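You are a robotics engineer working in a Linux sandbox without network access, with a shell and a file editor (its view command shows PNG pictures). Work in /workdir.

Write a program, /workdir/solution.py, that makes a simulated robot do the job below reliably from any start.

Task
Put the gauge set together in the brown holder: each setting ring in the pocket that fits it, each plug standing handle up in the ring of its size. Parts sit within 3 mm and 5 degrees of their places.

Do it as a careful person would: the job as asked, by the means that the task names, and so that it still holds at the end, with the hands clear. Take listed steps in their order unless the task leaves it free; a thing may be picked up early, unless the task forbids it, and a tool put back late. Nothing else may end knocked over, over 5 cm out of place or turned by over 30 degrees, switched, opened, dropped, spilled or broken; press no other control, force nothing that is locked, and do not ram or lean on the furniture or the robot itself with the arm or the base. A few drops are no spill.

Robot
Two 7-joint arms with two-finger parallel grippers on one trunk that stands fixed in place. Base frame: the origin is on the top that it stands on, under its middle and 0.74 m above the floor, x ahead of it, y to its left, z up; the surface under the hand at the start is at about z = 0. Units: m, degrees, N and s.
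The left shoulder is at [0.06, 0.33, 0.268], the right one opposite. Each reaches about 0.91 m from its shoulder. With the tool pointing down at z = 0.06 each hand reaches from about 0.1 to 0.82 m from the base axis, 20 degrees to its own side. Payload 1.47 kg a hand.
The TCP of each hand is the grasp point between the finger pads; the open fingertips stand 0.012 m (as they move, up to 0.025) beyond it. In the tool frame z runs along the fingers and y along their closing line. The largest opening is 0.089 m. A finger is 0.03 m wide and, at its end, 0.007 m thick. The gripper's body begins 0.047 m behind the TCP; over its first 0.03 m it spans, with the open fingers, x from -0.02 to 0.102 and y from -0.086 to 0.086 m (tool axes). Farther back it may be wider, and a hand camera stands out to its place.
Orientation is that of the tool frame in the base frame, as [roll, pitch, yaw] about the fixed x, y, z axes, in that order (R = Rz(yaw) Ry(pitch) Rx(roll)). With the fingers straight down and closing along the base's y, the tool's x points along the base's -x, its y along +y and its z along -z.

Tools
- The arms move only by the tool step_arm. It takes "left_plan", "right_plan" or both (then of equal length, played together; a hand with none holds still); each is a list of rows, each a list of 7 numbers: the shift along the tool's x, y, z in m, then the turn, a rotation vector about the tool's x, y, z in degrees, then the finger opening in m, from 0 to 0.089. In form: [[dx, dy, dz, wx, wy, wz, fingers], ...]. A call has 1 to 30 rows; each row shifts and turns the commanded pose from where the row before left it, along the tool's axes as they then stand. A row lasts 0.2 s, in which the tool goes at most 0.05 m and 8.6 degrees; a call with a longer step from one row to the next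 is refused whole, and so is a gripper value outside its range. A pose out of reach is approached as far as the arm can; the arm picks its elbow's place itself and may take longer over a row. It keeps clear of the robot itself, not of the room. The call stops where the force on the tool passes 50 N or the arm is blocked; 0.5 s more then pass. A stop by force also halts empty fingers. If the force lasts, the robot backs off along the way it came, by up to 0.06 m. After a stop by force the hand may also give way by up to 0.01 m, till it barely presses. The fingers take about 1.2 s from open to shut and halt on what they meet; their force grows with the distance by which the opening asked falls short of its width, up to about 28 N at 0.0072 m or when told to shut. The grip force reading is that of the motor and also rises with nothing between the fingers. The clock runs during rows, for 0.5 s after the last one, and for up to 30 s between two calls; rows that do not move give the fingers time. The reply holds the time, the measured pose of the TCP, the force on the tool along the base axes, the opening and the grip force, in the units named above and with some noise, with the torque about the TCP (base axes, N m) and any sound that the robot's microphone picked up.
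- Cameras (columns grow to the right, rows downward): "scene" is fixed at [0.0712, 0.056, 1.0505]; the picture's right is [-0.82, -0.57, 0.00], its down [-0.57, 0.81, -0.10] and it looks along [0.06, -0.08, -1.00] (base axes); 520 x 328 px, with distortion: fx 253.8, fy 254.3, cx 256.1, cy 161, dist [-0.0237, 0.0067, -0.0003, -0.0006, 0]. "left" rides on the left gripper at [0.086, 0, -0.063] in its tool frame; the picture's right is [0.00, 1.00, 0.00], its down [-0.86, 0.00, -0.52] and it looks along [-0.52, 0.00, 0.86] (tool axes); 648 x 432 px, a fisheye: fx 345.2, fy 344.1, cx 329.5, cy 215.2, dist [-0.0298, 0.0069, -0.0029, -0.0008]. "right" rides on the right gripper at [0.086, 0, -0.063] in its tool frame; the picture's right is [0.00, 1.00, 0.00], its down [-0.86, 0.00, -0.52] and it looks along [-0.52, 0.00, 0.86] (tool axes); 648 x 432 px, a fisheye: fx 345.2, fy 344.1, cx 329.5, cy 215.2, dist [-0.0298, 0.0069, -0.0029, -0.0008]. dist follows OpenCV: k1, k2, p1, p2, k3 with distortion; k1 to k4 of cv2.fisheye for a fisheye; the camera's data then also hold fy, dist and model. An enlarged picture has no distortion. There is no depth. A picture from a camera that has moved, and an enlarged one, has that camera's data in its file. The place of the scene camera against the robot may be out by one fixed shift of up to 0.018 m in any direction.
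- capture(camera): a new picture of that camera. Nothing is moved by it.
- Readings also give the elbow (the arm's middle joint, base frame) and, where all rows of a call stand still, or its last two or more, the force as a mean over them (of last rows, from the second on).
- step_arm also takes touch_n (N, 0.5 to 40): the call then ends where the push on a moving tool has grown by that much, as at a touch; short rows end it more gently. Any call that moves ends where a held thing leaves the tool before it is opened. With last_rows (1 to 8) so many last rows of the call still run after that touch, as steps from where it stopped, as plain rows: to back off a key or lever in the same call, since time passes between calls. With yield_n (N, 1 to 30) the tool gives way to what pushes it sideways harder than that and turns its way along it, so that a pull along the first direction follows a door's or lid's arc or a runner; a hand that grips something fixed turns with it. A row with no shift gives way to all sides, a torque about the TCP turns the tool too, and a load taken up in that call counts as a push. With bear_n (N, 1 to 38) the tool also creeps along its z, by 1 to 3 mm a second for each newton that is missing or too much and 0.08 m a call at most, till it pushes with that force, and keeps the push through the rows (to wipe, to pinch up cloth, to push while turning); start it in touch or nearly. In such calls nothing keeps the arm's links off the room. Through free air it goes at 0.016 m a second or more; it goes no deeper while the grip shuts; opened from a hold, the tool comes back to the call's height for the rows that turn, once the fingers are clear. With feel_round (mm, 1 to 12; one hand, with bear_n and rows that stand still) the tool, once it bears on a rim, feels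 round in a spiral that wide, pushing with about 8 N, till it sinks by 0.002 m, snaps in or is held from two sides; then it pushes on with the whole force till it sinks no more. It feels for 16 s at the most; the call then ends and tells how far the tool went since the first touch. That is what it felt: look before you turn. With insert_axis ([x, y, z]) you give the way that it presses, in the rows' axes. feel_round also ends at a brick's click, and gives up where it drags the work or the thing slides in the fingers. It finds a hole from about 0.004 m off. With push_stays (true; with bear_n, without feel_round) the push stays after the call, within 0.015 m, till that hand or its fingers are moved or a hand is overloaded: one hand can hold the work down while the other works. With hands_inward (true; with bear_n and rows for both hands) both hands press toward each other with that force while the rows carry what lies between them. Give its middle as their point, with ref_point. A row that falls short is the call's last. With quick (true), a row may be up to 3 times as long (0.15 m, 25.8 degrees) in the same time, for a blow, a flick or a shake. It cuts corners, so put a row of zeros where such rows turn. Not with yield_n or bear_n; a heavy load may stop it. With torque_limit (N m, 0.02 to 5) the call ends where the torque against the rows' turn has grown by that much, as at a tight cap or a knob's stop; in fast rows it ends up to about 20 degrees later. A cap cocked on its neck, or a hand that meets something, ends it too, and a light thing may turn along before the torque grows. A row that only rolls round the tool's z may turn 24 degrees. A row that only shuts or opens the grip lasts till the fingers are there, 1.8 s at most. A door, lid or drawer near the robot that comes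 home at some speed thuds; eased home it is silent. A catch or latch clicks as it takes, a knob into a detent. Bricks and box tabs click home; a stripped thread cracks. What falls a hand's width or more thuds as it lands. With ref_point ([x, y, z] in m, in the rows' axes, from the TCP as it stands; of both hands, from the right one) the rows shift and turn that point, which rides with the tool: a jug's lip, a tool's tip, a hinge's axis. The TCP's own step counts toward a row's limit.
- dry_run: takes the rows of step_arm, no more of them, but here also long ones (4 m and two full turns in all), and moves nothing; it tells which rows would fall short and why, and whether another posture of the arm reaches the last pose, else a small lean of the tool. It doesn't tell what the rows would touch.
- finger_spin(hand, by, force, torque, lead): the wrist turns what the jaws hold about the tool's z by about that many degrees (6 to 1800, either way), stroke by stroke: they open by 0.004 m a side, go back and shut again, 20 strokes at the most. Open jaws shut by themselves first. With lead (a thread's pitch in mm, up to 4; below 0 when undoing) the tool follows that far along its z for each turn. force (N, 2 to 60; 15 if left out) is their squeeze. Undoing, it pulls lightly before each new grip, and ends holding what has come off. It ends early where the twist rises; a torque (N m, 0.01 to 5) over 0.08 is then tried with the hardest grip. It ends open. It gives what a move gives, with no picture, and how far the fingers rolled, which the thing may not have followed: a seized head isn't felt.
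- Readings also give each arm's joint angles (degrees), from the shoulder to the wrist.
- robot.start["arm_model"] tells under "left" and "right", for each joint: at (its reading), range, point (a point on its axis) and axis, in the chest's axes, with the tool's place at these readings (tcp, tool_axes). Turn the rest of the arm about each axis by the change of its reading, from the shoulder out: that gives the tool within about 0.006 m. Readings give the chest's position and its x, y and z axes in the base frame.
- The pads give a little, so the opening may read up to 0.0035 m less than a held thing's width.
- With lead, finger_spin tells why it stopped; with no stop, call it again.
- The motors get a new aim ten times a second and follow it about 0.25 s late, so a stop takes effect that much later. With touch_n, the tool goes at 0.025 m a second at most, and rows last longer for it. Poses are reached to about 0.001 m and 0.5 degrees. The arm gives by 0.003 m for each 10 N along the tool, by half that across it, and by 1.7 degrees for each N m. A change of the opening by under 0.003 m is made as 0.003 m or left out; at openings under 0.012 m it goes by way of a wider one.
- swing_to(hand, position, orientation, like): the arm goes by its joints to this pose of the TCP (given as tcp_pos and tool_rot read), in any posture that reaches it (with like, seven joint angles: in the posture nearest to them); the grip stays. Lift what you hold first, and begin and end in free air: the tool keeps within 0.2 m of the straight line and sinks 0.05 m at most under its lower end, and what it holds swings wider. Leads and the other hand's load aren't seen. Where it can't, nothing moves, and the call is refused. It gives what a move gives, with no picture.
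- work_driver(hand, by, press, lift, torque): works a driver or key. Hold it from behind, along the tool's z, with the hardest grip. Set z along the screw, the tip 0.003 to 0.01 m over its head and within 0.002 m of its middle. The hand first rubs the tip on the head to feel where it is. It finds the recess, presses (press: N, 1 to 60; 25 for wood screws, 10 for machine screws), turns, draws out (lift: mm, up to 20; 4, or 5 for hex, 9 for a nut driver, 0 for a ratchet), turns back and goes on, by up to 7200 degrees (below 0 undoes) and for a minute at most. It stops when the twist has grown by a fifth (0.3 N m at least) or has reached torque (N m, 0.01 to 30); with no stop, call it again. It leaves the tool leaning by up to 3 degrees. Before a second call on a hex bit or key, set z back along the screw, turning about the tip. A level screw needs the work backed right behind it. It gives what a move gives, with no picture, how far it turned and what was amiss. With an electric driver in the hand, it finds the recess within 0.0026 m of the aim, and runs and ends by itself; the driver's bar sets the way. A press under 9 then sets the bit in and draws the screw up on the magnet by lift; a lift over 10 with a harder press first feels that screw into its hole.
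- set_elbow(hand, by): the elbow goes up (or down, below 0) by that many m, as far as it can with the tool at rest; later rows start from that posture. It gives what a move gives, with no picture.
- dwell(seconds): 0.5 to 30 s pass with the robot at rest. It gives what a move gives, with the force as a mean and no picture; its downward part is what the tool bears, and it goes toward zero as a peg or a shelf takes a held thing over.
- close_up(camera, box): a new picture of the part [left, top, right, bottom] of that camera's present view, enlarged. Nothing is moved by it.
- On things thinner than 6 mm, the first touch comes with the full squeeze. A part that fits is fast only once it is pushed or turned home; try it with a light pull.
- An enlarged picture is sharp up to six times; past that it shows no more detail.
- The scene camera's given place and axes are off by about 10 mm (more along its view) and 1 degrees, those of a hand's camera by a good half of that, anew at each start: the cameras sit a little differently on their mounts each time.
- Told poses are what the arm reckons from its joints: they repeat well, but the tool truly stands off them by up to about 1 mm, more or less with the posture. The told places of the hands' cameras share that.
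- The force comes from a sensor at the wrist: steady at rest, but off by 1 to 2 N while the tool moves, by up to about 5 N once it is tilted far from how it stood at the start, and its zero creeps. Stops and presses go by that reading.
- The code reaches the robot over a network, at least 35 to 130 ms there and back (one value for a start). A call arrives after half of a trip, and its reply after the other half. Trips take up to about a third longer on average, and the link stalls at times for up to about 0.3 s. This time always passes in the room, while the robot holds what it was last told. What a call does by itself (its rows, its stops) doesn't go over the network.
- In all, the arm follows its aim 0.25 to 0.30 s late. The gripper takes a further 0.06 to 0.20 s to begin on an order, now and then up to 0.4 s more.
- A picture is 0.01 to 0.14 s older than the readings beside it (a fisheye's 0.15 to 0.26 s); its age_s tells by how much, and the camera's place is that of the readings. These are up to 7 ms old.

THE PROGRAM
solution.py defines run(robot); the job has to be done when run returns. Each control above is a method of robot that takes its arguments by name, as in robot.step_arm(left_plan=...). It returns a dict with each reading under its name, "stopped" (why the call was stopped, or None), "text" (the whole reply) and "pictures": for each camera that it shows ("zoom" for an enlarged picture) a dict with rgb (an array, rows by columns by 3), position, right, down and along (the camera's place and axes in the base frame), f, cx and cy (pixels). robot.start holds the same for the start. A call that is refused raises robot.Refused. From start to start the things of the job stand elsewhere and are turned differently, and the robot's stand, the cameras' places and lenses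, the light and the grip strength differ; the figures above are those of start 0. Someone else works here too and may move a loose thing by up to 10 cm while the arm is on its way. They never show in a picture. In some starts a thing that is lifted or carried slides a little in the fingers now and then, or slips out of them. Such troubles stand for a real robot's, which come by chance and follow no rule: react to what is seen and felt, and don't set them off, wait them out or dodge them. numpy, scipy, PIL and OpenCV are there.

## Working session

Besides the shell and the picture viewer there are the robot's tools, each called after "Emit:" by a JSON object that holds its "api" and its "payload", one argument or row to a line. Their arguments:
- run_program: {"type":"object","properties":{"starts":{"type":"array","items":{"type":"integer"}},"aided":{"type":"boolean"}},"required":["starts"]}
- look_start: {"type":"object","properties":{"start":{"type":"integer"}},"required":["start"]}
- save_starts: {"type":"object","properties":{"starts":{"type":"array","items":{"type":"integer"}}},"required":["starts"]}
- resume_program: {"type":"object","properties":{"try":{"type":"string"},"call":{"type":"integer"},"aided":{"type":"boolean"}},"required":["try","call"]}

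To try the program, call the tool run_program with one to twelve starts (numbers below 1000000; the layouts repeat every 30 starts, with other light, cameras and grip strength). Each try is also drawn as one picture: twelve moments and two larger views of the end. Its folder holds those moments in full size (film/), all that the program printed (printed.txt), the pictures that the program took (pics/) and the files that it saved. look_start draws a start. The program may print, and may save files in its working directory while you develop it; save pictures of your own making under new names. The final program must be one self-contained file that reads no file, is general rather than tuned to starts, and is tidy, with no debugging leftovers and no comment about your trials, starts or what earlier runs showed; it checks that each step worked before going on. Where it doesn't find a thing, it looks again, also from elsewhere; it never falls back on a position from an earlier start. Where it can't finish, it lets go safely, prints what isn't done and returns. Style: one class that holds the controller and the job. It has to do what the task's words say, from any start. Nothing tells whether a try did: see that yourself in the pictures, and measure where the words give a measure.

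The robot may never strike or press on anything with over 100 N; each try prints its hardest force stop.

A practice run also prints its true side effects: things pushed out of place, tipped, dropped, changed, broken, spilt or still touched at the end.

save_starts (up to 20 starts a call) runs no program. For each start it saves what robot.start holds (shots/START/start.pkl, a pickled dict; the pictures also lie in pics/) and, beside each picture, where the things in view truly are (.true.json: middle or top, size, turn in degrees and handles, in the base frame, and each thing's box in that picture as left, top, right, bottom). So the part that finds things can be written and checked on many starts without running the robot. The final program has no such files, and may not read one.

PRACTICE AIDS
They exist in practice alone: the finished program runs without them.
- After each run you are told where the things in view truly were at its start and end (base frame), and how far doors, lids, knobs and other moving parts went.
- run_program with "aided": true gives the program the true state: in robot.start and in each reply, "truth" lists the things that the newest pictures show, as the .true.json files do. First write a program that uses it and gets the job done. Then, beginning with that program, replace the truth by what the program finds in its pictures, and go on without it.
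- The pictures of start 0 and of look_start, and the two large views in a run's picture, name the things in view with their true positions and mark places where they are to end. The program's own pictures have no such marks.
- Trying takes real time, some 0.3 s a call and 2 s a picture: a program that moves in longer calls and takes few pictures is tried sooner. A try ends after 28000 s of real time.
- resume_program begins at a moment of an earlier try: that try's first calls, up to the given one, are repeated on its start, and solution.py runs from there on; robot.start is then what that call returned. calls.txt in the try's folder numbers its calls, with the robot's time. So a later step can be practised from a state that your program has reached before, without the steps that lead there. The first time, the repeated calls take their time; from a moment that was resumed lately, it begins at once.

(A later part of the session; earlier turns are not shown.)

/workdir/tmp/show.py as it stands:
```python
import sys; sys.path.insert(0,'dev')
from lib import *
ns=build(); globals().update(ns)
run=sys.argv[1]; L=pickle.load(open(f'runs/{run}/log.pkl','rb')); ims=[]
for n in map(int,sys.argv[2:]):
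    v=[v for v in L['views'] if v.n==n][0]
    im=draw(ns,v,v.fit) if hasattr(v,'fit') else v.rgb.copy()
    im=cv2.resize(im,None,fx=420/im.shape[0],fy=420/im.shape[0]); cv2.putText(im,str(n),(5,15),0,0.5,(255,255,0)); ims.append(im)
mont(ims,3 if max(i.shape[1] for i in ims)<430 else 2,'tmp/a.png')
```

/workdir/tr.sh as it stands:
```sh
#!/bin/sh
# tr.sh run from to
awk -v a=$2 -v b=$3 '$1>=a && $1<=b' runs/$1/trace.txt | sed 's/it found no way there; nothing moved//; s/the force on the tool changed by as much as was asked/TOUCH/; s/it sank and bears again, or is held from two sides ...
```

```bash
cd /workdir && ./tr.sh 017_start7 695 760 200 | grep -v "evidence\|dry"; python3 tmp/show.py 017_start7 $(python3 -c "
import pickle
L=pickle.load(open('runs/017_start7/log.pkl','rb')); print(*[v.n for v in L['views'] if 698<v.n<755][-6:])")
```

```text
695  864.8  recover 
695  864.8  assemble the 16 mm plug
695  864.8    search [ 0.36079137 -0.42799094  0.09485514]
700  869.3      inspect plug 1.46 [367.5, -471.1, 9.0] [-0.5 -0.9  0. ]
706  872.9        measure plug0 q0.59 sh[0.88 0.92] at [389.6, -426.2, 6.7] tilt 89.6 err [-5.7, -6.6, -25.0] true tilt 90
706  872.9        measure plug1 q0.76 sh[0.75 1.  ] at [393.2, -423.4, 29.8] tilt 89.3 err [-2.1, -3.9, -1.8] true tilt 90
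706  872.9        measure plug2 q0.59 sh[0.67 0.94] at [388.9, -425.5, 8.1] tilt 90.4 err [-7.7, -5.1, -24.1] true tilt 90
706  872.9        measure plug3 q0.59 sh[0.71 0.86] at [389.3, -425.1, 10.9] tilt 92.4 err [-7.3, -4.7, -22.6] true tilt 90
706  872.9        measure plug4 q0.91 sh[1. 1.] at [357.0, -480.0, 23.9] tilt 91.2 err [-2.5, -0.3, -8.9] true tilt 90
714  879.9        measure plug0 q0.37 sh[0.42] at [396.9, -425.1, 2.7] tilt 8.8 err [13.7, 25.9, 5.2] true tilt 90
714  879.9        measure plug1 q0.18 sh[0.23] at [388.1, -423.2, 4.7] tilt 0.0 err [10.1, 26.8, 7.7] true tilt 90
714  879.9        measure plug2 q0.38 sh[0.42] at [395.6, -428.2, 1.1] tilt 7.9 err [13.5, 24.2, 3.8] true tilt 90
714  879.9        measure plug3 q0.53 sh[0.56] at [393.4, -431.1, 5.3] tilt 8.9 err [12.6, 23.6, 7.9] true tilt 90
714  879.9        measure plug4 q0.45 sh[0.52] at [394.8, -430.5, 2.4] tilt 8.4 err [13.6, 23.4, 5.0] true tilt 90
714  879.9      inspect plug 1.65 [389.1, -444.3, 9.0] [0.7 0.7 0. ]
722  885.9        measure plug0 q0.36 sh[0.45] at [392.0, -420.9, -8.3] tilt 0.0 err [14.0, 29.1, -5.3] true tilt 90
722  885.9        measure plug1 q0.26 sh[0.33] at [391.8, -423.3, 2.1] tilt 0.0 err [13.8, 26.7, 5.1] true tilt 90
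722  885.9        measure plug2 q0.21 sh[0.31] at [391.9, -423.8, 0.4] tilt 0.0 err [13.9, 26.2, 3.4] true tilt 90
722  885.9        measure plug3 q0.22 sh[0.31] at [390.9, -420.4, 7.3] tilt 0.0 err [12.9, 29.6, 10.3] true tilt 90
722  885.9        measure plug4 q0.50 sh[0.54] at [389.7, -433.1, 2.4] tilt 9.3 err [13.2, 22.3, 4.9] true tilt 90
727  890.7      inspect plug 1.54 [368.8, -471.7, 9.0] [-0.5 -0.9  0. ]
733  894.3        measure plug0 q0.94 sh[0.92 1.  ] at [358.7, -477.1, 42.5] tilt 90.4 err [-0.8, 2.6, 10.3] true tilt 90
733  894.3        measure plug1 q0.81 sh[0.75 1.  ] at [393.8, -423.1, 32.0] tilt 89.0 err [-2.9, -2.6, 0.6] true tilt 90
733  894.3        measure plug2 q0.76 sh[0.71 1.  ] at [393.8, -421.6, 39.2] tilt 94.0 err [-2.6, -1.3, 4.8] true tilt 90
733  894.3        measure plug3 q0.94 sh[0.92 1.  ] at [358.9, -478.3, 35.8] tilt 90.5 err [-0.5, 1.3, 3.5] true tilt 90
733  894.3        measure plug4 q0.74 sh[0.79 1.  ] at [394.2, -424.3, 25.1] tilt 91.6 err [-2.4, -4.0, -7.9] true tilt 90
733  894.3    plan_grasp -> right cost 1.8 direct True stands True w 0.015 open 0.041 aside 0.0 z [ 0.4   0.64 -0.66] q [ -86.   -6.   27.  141.   45.   78. -142.]
739  901.4    measure plug2 q0.74 sh[0.79 1.  ] at [396.1, -421.3, 8.5] tilt 90.9 err [-0.9, -0.7, -24.0] true tilt 90
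741  906.8    step_arm right {'touch_n': 4} [362.4, -474.3, 51.1] F [1.4, 0.3, 2.0] w 0.0413  17 (right hand): TOUCH [] 
741  906.8    !! a finger met something on the way down
741  906.8  recover 
743  908.6  recover 
743  908.6  assemble the 16 mm plug
743  908.6    plan_grasp -> right cost 51.1 direct True stands True w 0.015 open 0.041 aside 0.0 z [ 0.32  0.49 -0.81] q [ -57.   17.   -2.  120. -144.  -65.   42.]
750  921.2    measure plug2 q0.95 sh[0.92 1.  ] at [358.6, -479.2, 34.5] tilt 90.6 err [-0.8, 0.5, 2.1] true tilt 90
752  926.3    step_arm right {'touch_n': 4} [384.9, -437.1, 53.8] F [1.4, 0.3, 1.6] w 0.0413  [] 
753  926.3    measure plug2 q0.48 sh[0.62 0.64] at [386.8, -431.9, 7.9] tilt 90.1 err [-6.6, -13.4, -24.1] true tilt 90
754  928.3    step_arm right {'touch_n': 4} [379.8, -446.8, 50.1] F [1.6, 0.7, 1.5] w 0.0413  5 (right hand): TOUCH [] 
754  928.3    !! a finger met something on the way down
754  928.3  recover 
756  930.0  recover 
756  930.0  assemble the 16 mm plug
756  930.0    plan_grasp -> right cost 59.8 direct True stands True w 0.015 open 0.041 aside 0.0 z [ 0.31  0.64 -0.71] q [ -93.   -2.   34.  135.   38.   79. -142.]
```

View /workdir/tmp/a.png

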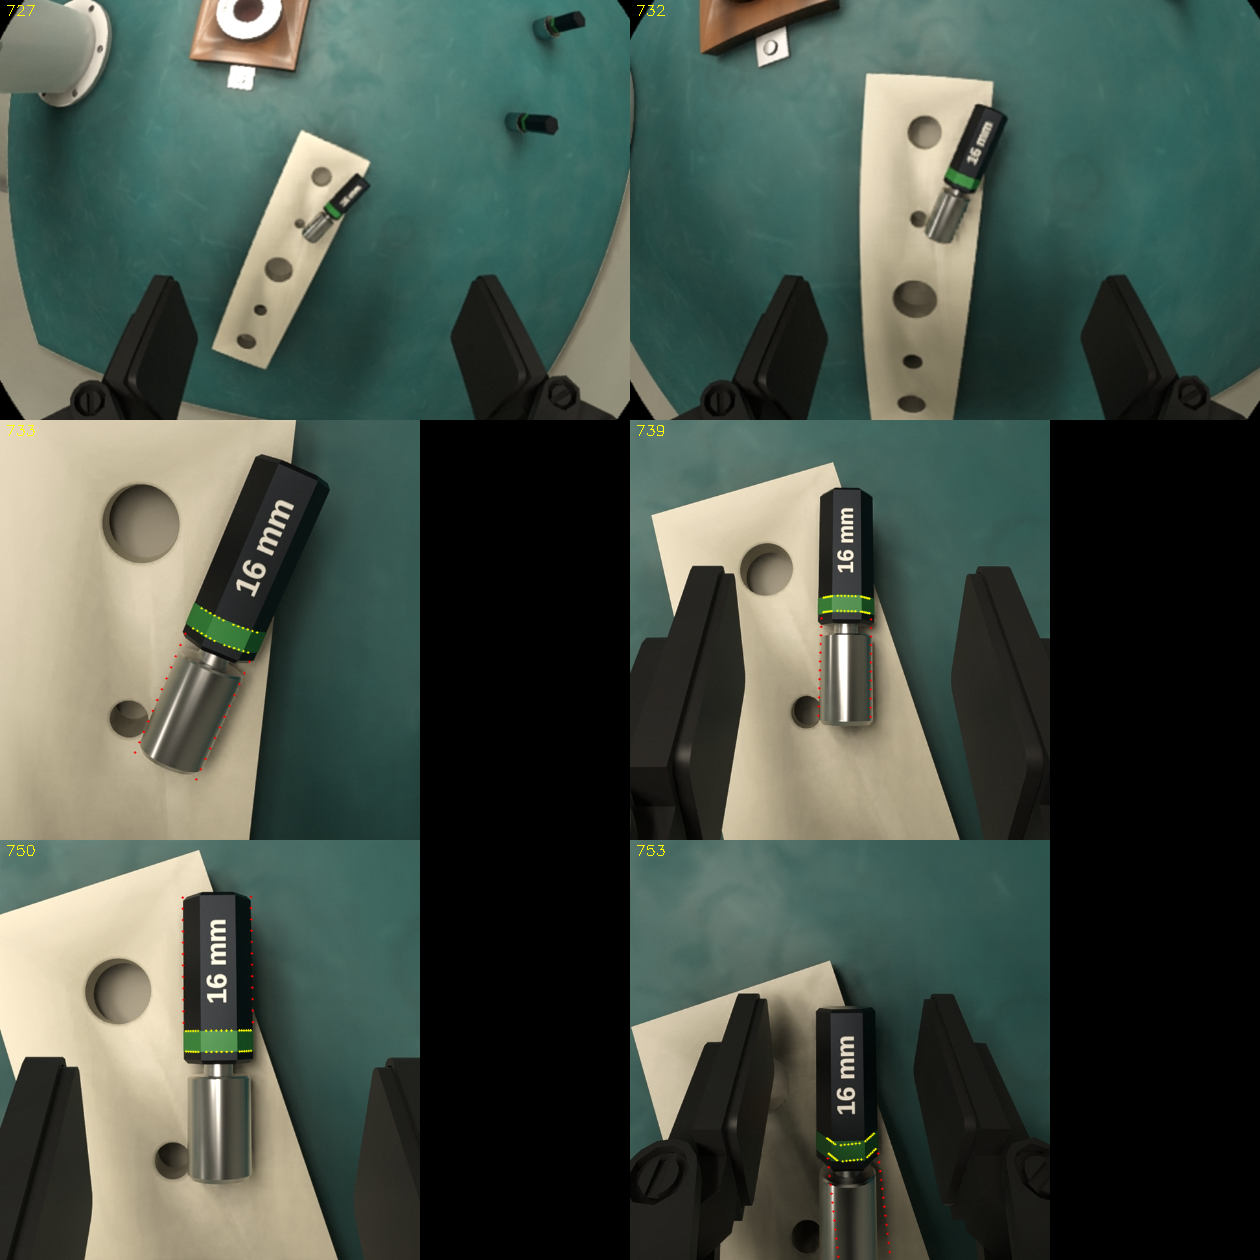

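```bash
cd /workdir && grep "TEST DROP\|!!\| assemble\|search" runs/017_start12/trace.txt | cut -c1-120 | awk '$1<1250' | head -70; ./tr.sh 017_start12 0 3000 | grep "ring4" | cut -c1-170 | tail -22
```

```text
193  219.3  assemble the 8 mm ring
211  243.2    TEST DROP 1 [275.1, -141.1, 128.0]
211  243.2    !! test drop
212  245.2  assemble the 8 mm ring
212  245.2    search [ 0.2695635  -0.14103849  0.09600679]
256  288.5  assemble the 12 mm ring
274  312.9    TEST DROP 2 [262.7, -77.1, 125.6]
274  312.9    !! test drop
275  314.9  assemble the 12 mm ring
275  314.9    search [ 0.26291823 -0.07911783  0.09429133]
312  352.9  assemble the 16 mm ring
329  375.6    TEST DROP 2 [280.0, -150.2, 127.0]
329  375.6    !! test drop
330  377.6  assemble the 16 mm ring
330  377.6    search [ 0.27956602 -0.15897035  0.09682606]
366  414.9  assemble the 20 mm ring
383  438.2    TEST DROP 2 [273.2, -215.4, 124.2]
383  438.2    !! test drop
384  440.2  assemble the 20 mm ring
384  440.2    search [ 0.27322349 -0.21453116  0.09444371]
421  483.2  assemble the 25 mm ring
439  509.9    TEST DROP 1 [307.1, -52.1, 125.6]
439  509.9    !! test drop
440  512.1  assemble the 25 mm ring
440  512.1    search [ 0.3089805  -0.04739226  0.09596956]
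533  624.0    !! it is no longer where it was
535  625.9  assemble the 25 mm ring
535  625.9    search [ 0.33697315 -0.01786125  0.03144   ]
593  691.2    !! it is no longer where it was
595  693.0  assemble the 25 mm ring
595  693.0    search [ 0.3369127  -0.017891    0.03133021]
653  758.7    !! it is no longer where it was
655  760.6  assemble the 25 mm ring
655  760.6    search [ 0.33675336 -0.01789873  0.03110912]
713  827.5    !! it is no longer where it was
715  829.3  assemble the 25 mm ring
715  829.3    search [ 0.33688912 -0.01769161  0.03142273]
853 1005.3      !! it was not found
853 1005.3    !! it was not found
853 1005.3  assemble the 25 mm ring
853 1005.3    search [ 0.33688912 -0.01769161  0.03142273]
991 1186.8      !! it was not found
991 1186.8    !! it was not found
991 1186.8  assemble the 25 mm ring
991 1186.8    search [ 0.33688912 -0.01769161  0.03142273]
1050 1261.1    !! it is no longer where it was
1052 1263.0  assemble the 25 mm ring
1052 1263.0    search [ 0.33674239 -0.01809794  0.03134256]
1110 1333.1    !! it is no longer where it was
1112 1335.1  assemble the 25 mm ring
1112 1335.1    search [ 0.33616847 -0.01787716  0.0307321 ]
1170 1405.8    !! it is no longer where it was
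1172 1407.7  assemble the 8 mm plug
1190 1428.9    TEST DROP 2 [269.0, -40.6, 159.7]
1190 1428.9    !! test drop
1191 1430.7  assemble the 8 mm plug
1191 1430.7    search [ 0.26142259 -0.03857819  0.09527378]
1216 1452.9    !! it is no longer where it was
1218 1454.7  assemble the 8 mm plug
1218 1454.7    search [ 0.33391215 -0.06124864  0.02042201]
431  498.3    measure ring4 q0.81 sh[0.98 1.  ] at [261.1, 187.3, 0.0] tilt 0.0
524  612.7        measure ring4 q0.80 sh[0.98 0.96] at [326.9, -18.2, 16.1] tilt 32.7 err [-1.2, -0.1, 0.7] true tilt 34
530  619.0    measure ring4 q0.86 sh[1. 1.] at [326.9, -18.0, 16.5] tilt 33.9 err [-1.0, 0.1, 1.0] true tilt 34
533  624.0    measure ring4 q0.28 sh[0.25 0.46] at [351.1, -18.7, 19.4] tilt 18.4 err [20.9, -1.4, 5.0] true tilt 34
584  679.4        measure ring4 q0.82 sh[1.   0.92] at [327.3, -18.1, 16.4] tilt 33.5 err [-0.8, -0.1, 0.9] true tilt 34
590  686.2    measure ring4 q0.86 sh[1. 1.] at [326.9, -18.0, 16.4] tilt 33.9 err [-1.1, 0.1, 0.9] true tilt 34
593  691.2    measure ring4 q0.32 sh[0.42 0.58] at [358.5, -15.2, 21.0] tilt 18.3 err [28.2, 2.1, 6.5] true tilt 34
644  746.7        measure ring4 q0.52 sh[0.77 0.67] at [327.6, -18.0, 15.8] tilt 27.9 err [-1.2, 0.1, 0.7] true tilt 34
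650  753.9    measure ring4 q0.87 sh[1. 1.] at [326.6, -18.0, 16.2] tilt 34.2 err [-1.3, 0.0, 0.7] true tilt 34
653  758.7    measure ring4 q0.28 sh[0.35 0.42] at [340.4, -19.5, 20.5] tilt 22.6 err [10.7, -0.6, 5.9] true tilt 34
704  814.9        measure ring4 q0.82 sh[1.   0.96] at [327.3, -18.1, 16.2] tilt 33.6 err [-0.7, -0.1, 0.7] true tilt 34
710  822.5    measure ring4 q0.85 sh[1. 1.] at [326.9, -17.7, 16.4] tilt 33.6 err [-1.1, 0.3, 0.9] true tilt 34
713  827.5    measure ring4 q0.32 sh[0.38 0.54] at [357.6, -15.5, 20.8] tilt 19.0 err [27.5, 2.0, 6.3] true tilt 34
1041 1249.2        measure ring4 q0.79 sh[1.   0.96] at [326.8, -18.2, 15.9] tilt 31.7 err [-1.4, -0.1, 0.6] true tilt 34
1047 1256.1    measure ring4 q0.82 sh[1.   0.88] at [326.7, -18.2, 16.4] tilt 33.9 err [-1.3, -0.1, 0.9] true tilt 34
1050 1261.1    measure ring4 q0.28 sh[0.29 0.46] at [346.1, -18.5, 20.2] tilt 20.8 err [16.2, -1.3, 5.6] true tilt 34
1101 1320.7        measure ring4 q0.82 sh[1.   0.92] at [327.2, -18.1, 16.4] tilt 33.5 err [-0.9, -0.0, 0.9] true tilt 34
1107 1328.1    measure ring4 q0.86 sh[1. 1.] at [326.2, -17.9, 15.8] tilt 33.8 err [-1.8, 0.1, 0.3] true tilt 34
1110 1333.1    measure ring4 q0.24 sh[0.23 0.46] at [360.1, -19.3, 20.2] tilt 16.1 err [29.5, -2.0, 5.8] true tilt 34
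1161 1392.8        measure ring4 q0.78 sh[1.   0.96] at [327.3, -18.0, 15.8] tilt 33.5 err [-0.7, 0.1, 0.3] true tilt 34
1167 1400.8    measure ring4 q0.80 sh[1.   0.83] at [326.9, -18.0, 16.3] tilt 33.6 err [-1.1, -0.1, 0.8] true tilt 34
1170 1405.8    measure ring4 q0.30 sh[0.4  0.42] at [357.5, -15.4, 20.6] tilt 18.6 err [27.3, 1.8, 6.2] true tilt 34
```

View /workdir/runs/017_start12/film.png

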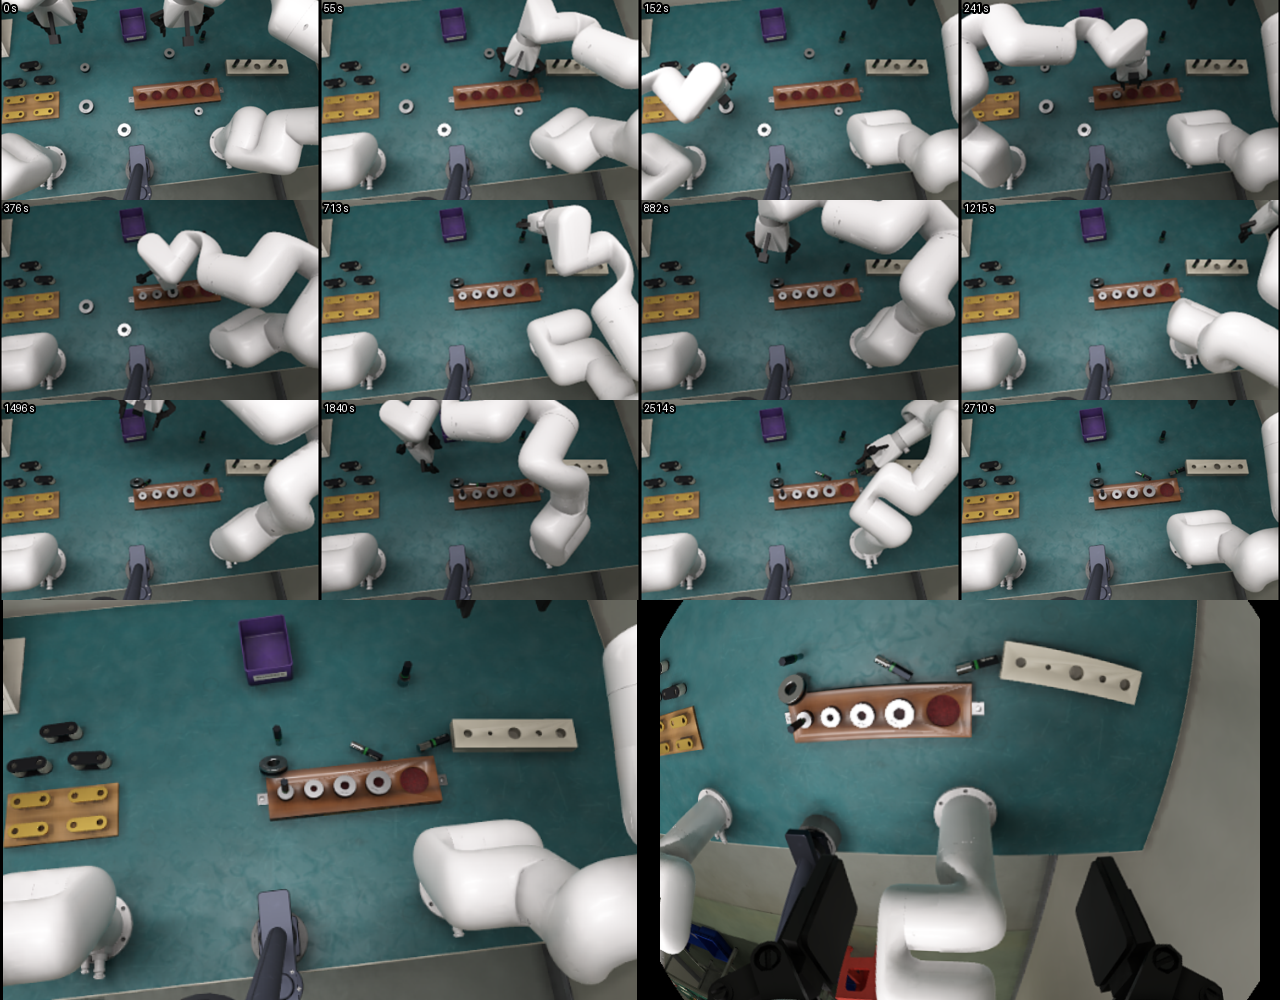

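```bash
cd /workdir && grep -n "assemble the 16 mm plug" runs/017_start12/trace.txt | head -2;  ./tr.sh 017_start12 1190 2310 210 | grep -v "evidence\|dry\|recover\|      measure\|inspect" | awk '$1>1900' | head -75
```

```text
1039:2022 2276.6  assemble the 16 mm plug
1050:2040 2298.3  assemble the 16 mm plug
1933 2136.9    plan_grasp -> right cost 2.9 direct True stands True w 0.014 open 0.040 aside 0.0 z [ 0.11  0.71 -0.7 ] q [ 37. -46. -27. 174.  41.  35. -98.]
1939 2145.0    measure plug1 q0.64 sh[0.62 1.  ] at [312.0, -129.2, 7.9] tilt 90.8
1941 2150.8    step_arm right {'touch_n': 4} [320.5, -81.5, 46.7] F [0.5, -0.1, 1.2] w 0.0399  18 (right hand): TOUCH [] 
1941 2150.8    !! a finger met something on the way down
1943 2152.4  assemble the 12 mm plug
1943 2152.4    plan_grasp -> left cost 45.8 direct True stands True w 0.014 open 0.040 aside 0.0 z [-0.11 -0.71 -0.7 ] q [  53.   -9.  -12.  147.   71.   39. -116.]
1950 2164.2    measure plug1 q0.63 sh[0.5 1. ] at [312.7, -132.3, 7.2] tilt 90.0
1952 2168.9    step_arm left {'touch_n': 4} [323.3, -70.8, 67.9] F [0.5, -1.8, 1.3] w 0.0407  13 (left hand): TOUCH [] 
1952 2168.9    !! a finger met something on the way down
1954 2170.3  assemble the 12 mm plug
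1954 2170.3    plan_grasp -> left cost 56.6 direct True stands True w 0.014 open 0.040 aside 0.0 z [-0.11 -0.7  -0.71] q [  33.   16.  -10.  128. -110.  -50.   50.]
1960 2180.3    measure plug1 q0.67 sh[0.5 1. ] at [313.3, -132.1, 7.1] tilt 89.9
1962 2185.0    step_arm left {'touch_n': 4} [322.3, -71.0, 68.2] F [0.6, -2.0, 2.0] w 0.0407  13 (left hand): TOUCH [] 
1962 2185.0    !! a finger met something on the way down
1964 2186.5  assemble the 12 mm plug
1964 2186.5    plan_grasp -> right cost 57.1 direct False stands False w 0.070 open 0.083 aside -0.008 z [-0.49  0.08 -0.87] q [ -14.   57.   71.   91.  154.  -83. -111.]
1973 2205.0    measure plug1 q0.75 sh[0.88 0.96] at [316.0, -64.6, 17.8] tilt 89.1
1975 2210.6    step_arm right {'touch_n': 4} [320.9, -100.4, 38.9] F [0.7, 0.4, 1.8] w 0.0836  17 (right hand): TOUCH [] 
1975 2210.6    !! a finger met something on the way down
1977 2212.2  assemble the 12 mm plug
1977 2212.2    plan_grasp -> right cost 61.7 direct False stands False w 0.070 open 0.089 aside 0.0 z [-0.5   0.06 -0.87] q [  42.   34.  -21.   95. -154.  -81. -162.]
1984 2226.6    measure plug1 q0.59 sh[0.79 0.92] at [307.5, -63.4, 7.1] tilt 89.8
1986 2231.9    step_arm right {'touch_n': 4} [304.5, -97.4, 43.0] F [0.9, 0.4, 0.7] w 0.0889  16 (right hand): TOUCH [] 
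1986 2231.9    !! a finger met something on the way down
1988 2233.5  assemble the 12 mm plug
1988 2233.5    plan_grasp -> right cost 69.4 direct True stands True w 0.014 open 0.040 aside 0.0 z [ 0.09  0.7  -0.71] q [  23.  -50.  -18.  176.   42.   46. -101.]
1994 2243.6    measure plug1 q0.94 sh[0.92 1.  ] at [321.1, -66.0, 29.4] tilt 90.4
1996 2248.7    step_arm right {'touch_n': 4} [311.6, -126.9, 48.2] F [0.6, 0.5, 0.4] w 0.0407  [] 
1997 2248.7    measure plug1 q0.94 sh[0.92 1.  ] at [322.0, -65.7, 28.9] tilt 90.3
1998 2250.9    pick -> right cost 69.4 direct True q [  41.   -6.  -19.  166.   98.   36. -151.] w 0.0167 grip [30.2, 1.9, 57.6]
2005 2258.7    carry -> True q [ 65.  13.  -3. 117. -17.  92. -21.]
2006 2258.7    measure_grip -> [firm 0.76 0.77] plug1 q0.76 sh[0.67 1.  ] at [272.5, -90.6, 95.2] tilt 2.5 grip [29.8, -0.8, 57.5] axis [-40.7   0.8]
2006 2258.7    measure ring1 q0.42 sh[0.75 0.  ] at [274.9, -91.1, 12.0] tilt 0.0
2006 2258.7    sits -> False off [-0.5, -0.3, 0.0]
2006 2258.7    !! its ring does not seem to sit right
2006 2258.7    set_aside right
2008 2261.2      carry -> True q [ 63.  26.  -3. 100. -30.  90. -35.]
2011 2266.1      step_arm right {'touch_n': 2} [385.0, -10.8, 63.3] F [0.9, 0.7, 1.6] w 0.0167  12 (right hand): TOUCH [] 
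2015 2270.9  assemble the 12 mm ring
2022 2276.6    measure ring1 q0.74 sh[0.94 0.96] at [274.6, -91.3, 12.0] tilt 0.0
2022 2276.6    sits -> True off [-0.8, -0.5, 0.0]
2022 2276.6  assemble the 16 mm plug
2022 2276.6    plan_grasp -> right cost 0.5 direct True stands True w 0.015 open 0.041 aside 0.0 z [ 0.  0. -1.] q [-15. -30.  -1. 149.  -0.  61.  21.]
2028 2282.1    measure plug2 q0.98 sh[1. 1.] at [360.9, -417.2, 8.8] tilt 0.0
2030 2285.8    step_arm right {'touch_n': 4} [360.8, -417.2, 73.9] F [0.5, 0.4, 0.7] w 0.041  [] 
2031 2285.8    measure plug2 q0.96 sh[0.98 1.  ] at [360.4, -417.0, 8.4] tilt 0.0
2032 2287.8    pick -> right cost 0.5 direct True q [-15. -13.  -1. 160.  -0.  33.  21.] w 0.0148 grip [-0.3, 0.1, 65.5]
2036 2292.1    carry -> True q [-14. -31.  22. 155.  14.  55.  87.]
2039 2296.7    TEST DROP 1 [358.8, -284.5, 160.6]
2039 2296.7    !! test drop
2040 2298.3  assemble the 16 mm plug
2040 2298.3    search [ 0.35906255 -0.31475869  0.10250666]
2067 2320.5    plan_grasp -> left cost 2.7 direct True stands True w 0.015 open 0.041 aside 0.0 z [-0.4  -0.59 -0.7 ] q [  47.   23.   -8.  106.   58.   62. -118.]
2074 2330.1    measure plug2 q0.93 sh[1. 1.] at [370.6, -179.4, 8.3] tilt 90.7
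2076 2335.5    step_arm left {'touch_n': 4} [344.8, -219.3, 46.6] F [0.2, -1.9, 0.2] w 0.0407  17 (left hand): TOUCH [] 
2076 2335.5    !! a finger met something on the way down
2078 2337.2  assemble the 16 mm plug
2078 2337.2    plan_grasp -> right cost 20.5 direct True stands True w 0.015 open 0.028 aside -0.008 z [ 0.32  0.49 -0.81] q [-16. -59.  12. 176.  53.  57. -93.]
2085 2348.0    measure plug2 q0.92 sh[0.96 1.  ] at [370.6, -179.6, 8.3] tilt 90.7
2087 2353.7    step_arm right {'touch_n': 4} [343.6, -222.1, 36.5] F [3.1, 1.4, 0.6] w 0.0277  19 (right hand): TOUCH [] 
2087 2353.7    !! a finger met something on the way down
2089 2355.7  assemble the 16 mm plug
2089 2355.7    plan_grasp -> right cost 31.7 direct True stands True w 0.015 open 0.028 aside -0.008 z [ 0.32  0.49 -0.81] q [ -44.  -18.   15.  159. -124.  -51.   53.]
2095 2364.9    measure plug2 q0.91 sh[0.96 1.  ] at [371.1, -179.9, 8.3] tilt 90.7
2097 2370.6    step_arm right {'touch_n': 4} [343.7, -223.1, 36.6] F [1.5, 0.9, 1.5] w 0.0277  19 (right hand): TOUCH [] 
2099 2371.6    measure plug2 q0.92 sh[0.96 1.  ] at [370.6, -179.6, 8.3] tilt 90.6
2100 2372.8    step_arm right {'touch_n': 4} [343.0, -223.0, 37.7] F [2.6, 1.0, 0.5] w 0.0277  2 (right hand): TOUCH [] 
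2100 2372.8    !! a finger met something on the way down
2102 2374.6  assemble the 16 mm plug
2102 2374.6    plan_grasp -> right cost 42.5 direct False stands False w 0.070 open 0.083 aside 0.008 z [-0.  0. -1.] q [-49.  23.  85. 125. 152. -56.  85.]
2108 2385.8    measure plug2 q0.91 sh[0.96 1.  ] at [370.9, -178.8, 8.3] tilt 90.7
2110 2391.0    step_arm right {'touch_n': 4} [359.0, -212.3, 33.6] F [1.0, 1.0, 2.5] w 0.0828  17 (right hand): TOUCH [] 
2110 2391.0    !! a finger met something on the way down
2112 2392.7  assemble the 16 mm plug
2112 2392.7    plan_grasp -> right cost 43.8 direct True stands True w 0.015 open 0.028 aside -0.008 z [ 0.32  0.49 -0.81] q [-16. -58.  12. 176.  53.  57. -94.]
```

```bash
cd /workdir && ./tr.sh 017_start12 440 530 150 | grep -v "dry" | head -40; python3 tmp/show.py 017_start12 $(python3 -c "
import pickle
L=pickle.load(open('runs/017_start12/log.pkl','rb')); V=[v.n for v in L['views'] if 440<v.n<535]; print(*V[:2],*V[-4:])")
```

```text
440  512.1  recover 
440  512.1  assemble the 25 mm ring
440  512.1    search [ 0.3089805  -0.04739226  0.09596956]
517  603.4      inspect ring 0.82 [333.1, -25.5, 18.0] [0. 0. 1.]
524  612.7        measure ring4 q0.80 sh[0.98 0.96] at [326.9, -18.2, 16.1] tilt 32.7 err [-1.2, -0.1, 0.7] true tilt 34
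524  612.7    plan_grasp -> right cost 4.5 direct True stands True w 0.056 open 0.082 aside 0.0 z [-0.54 -0.01 -0.84] q [ 33.  20.   3. 103.  17.  85.
530  619.0    measure ring4 q0.86 sh[1. 1.] at [326.9, -18.0, 16.5] tilt 33.9 err [-1.0, 0.1, 1.0] true tilt 34
```

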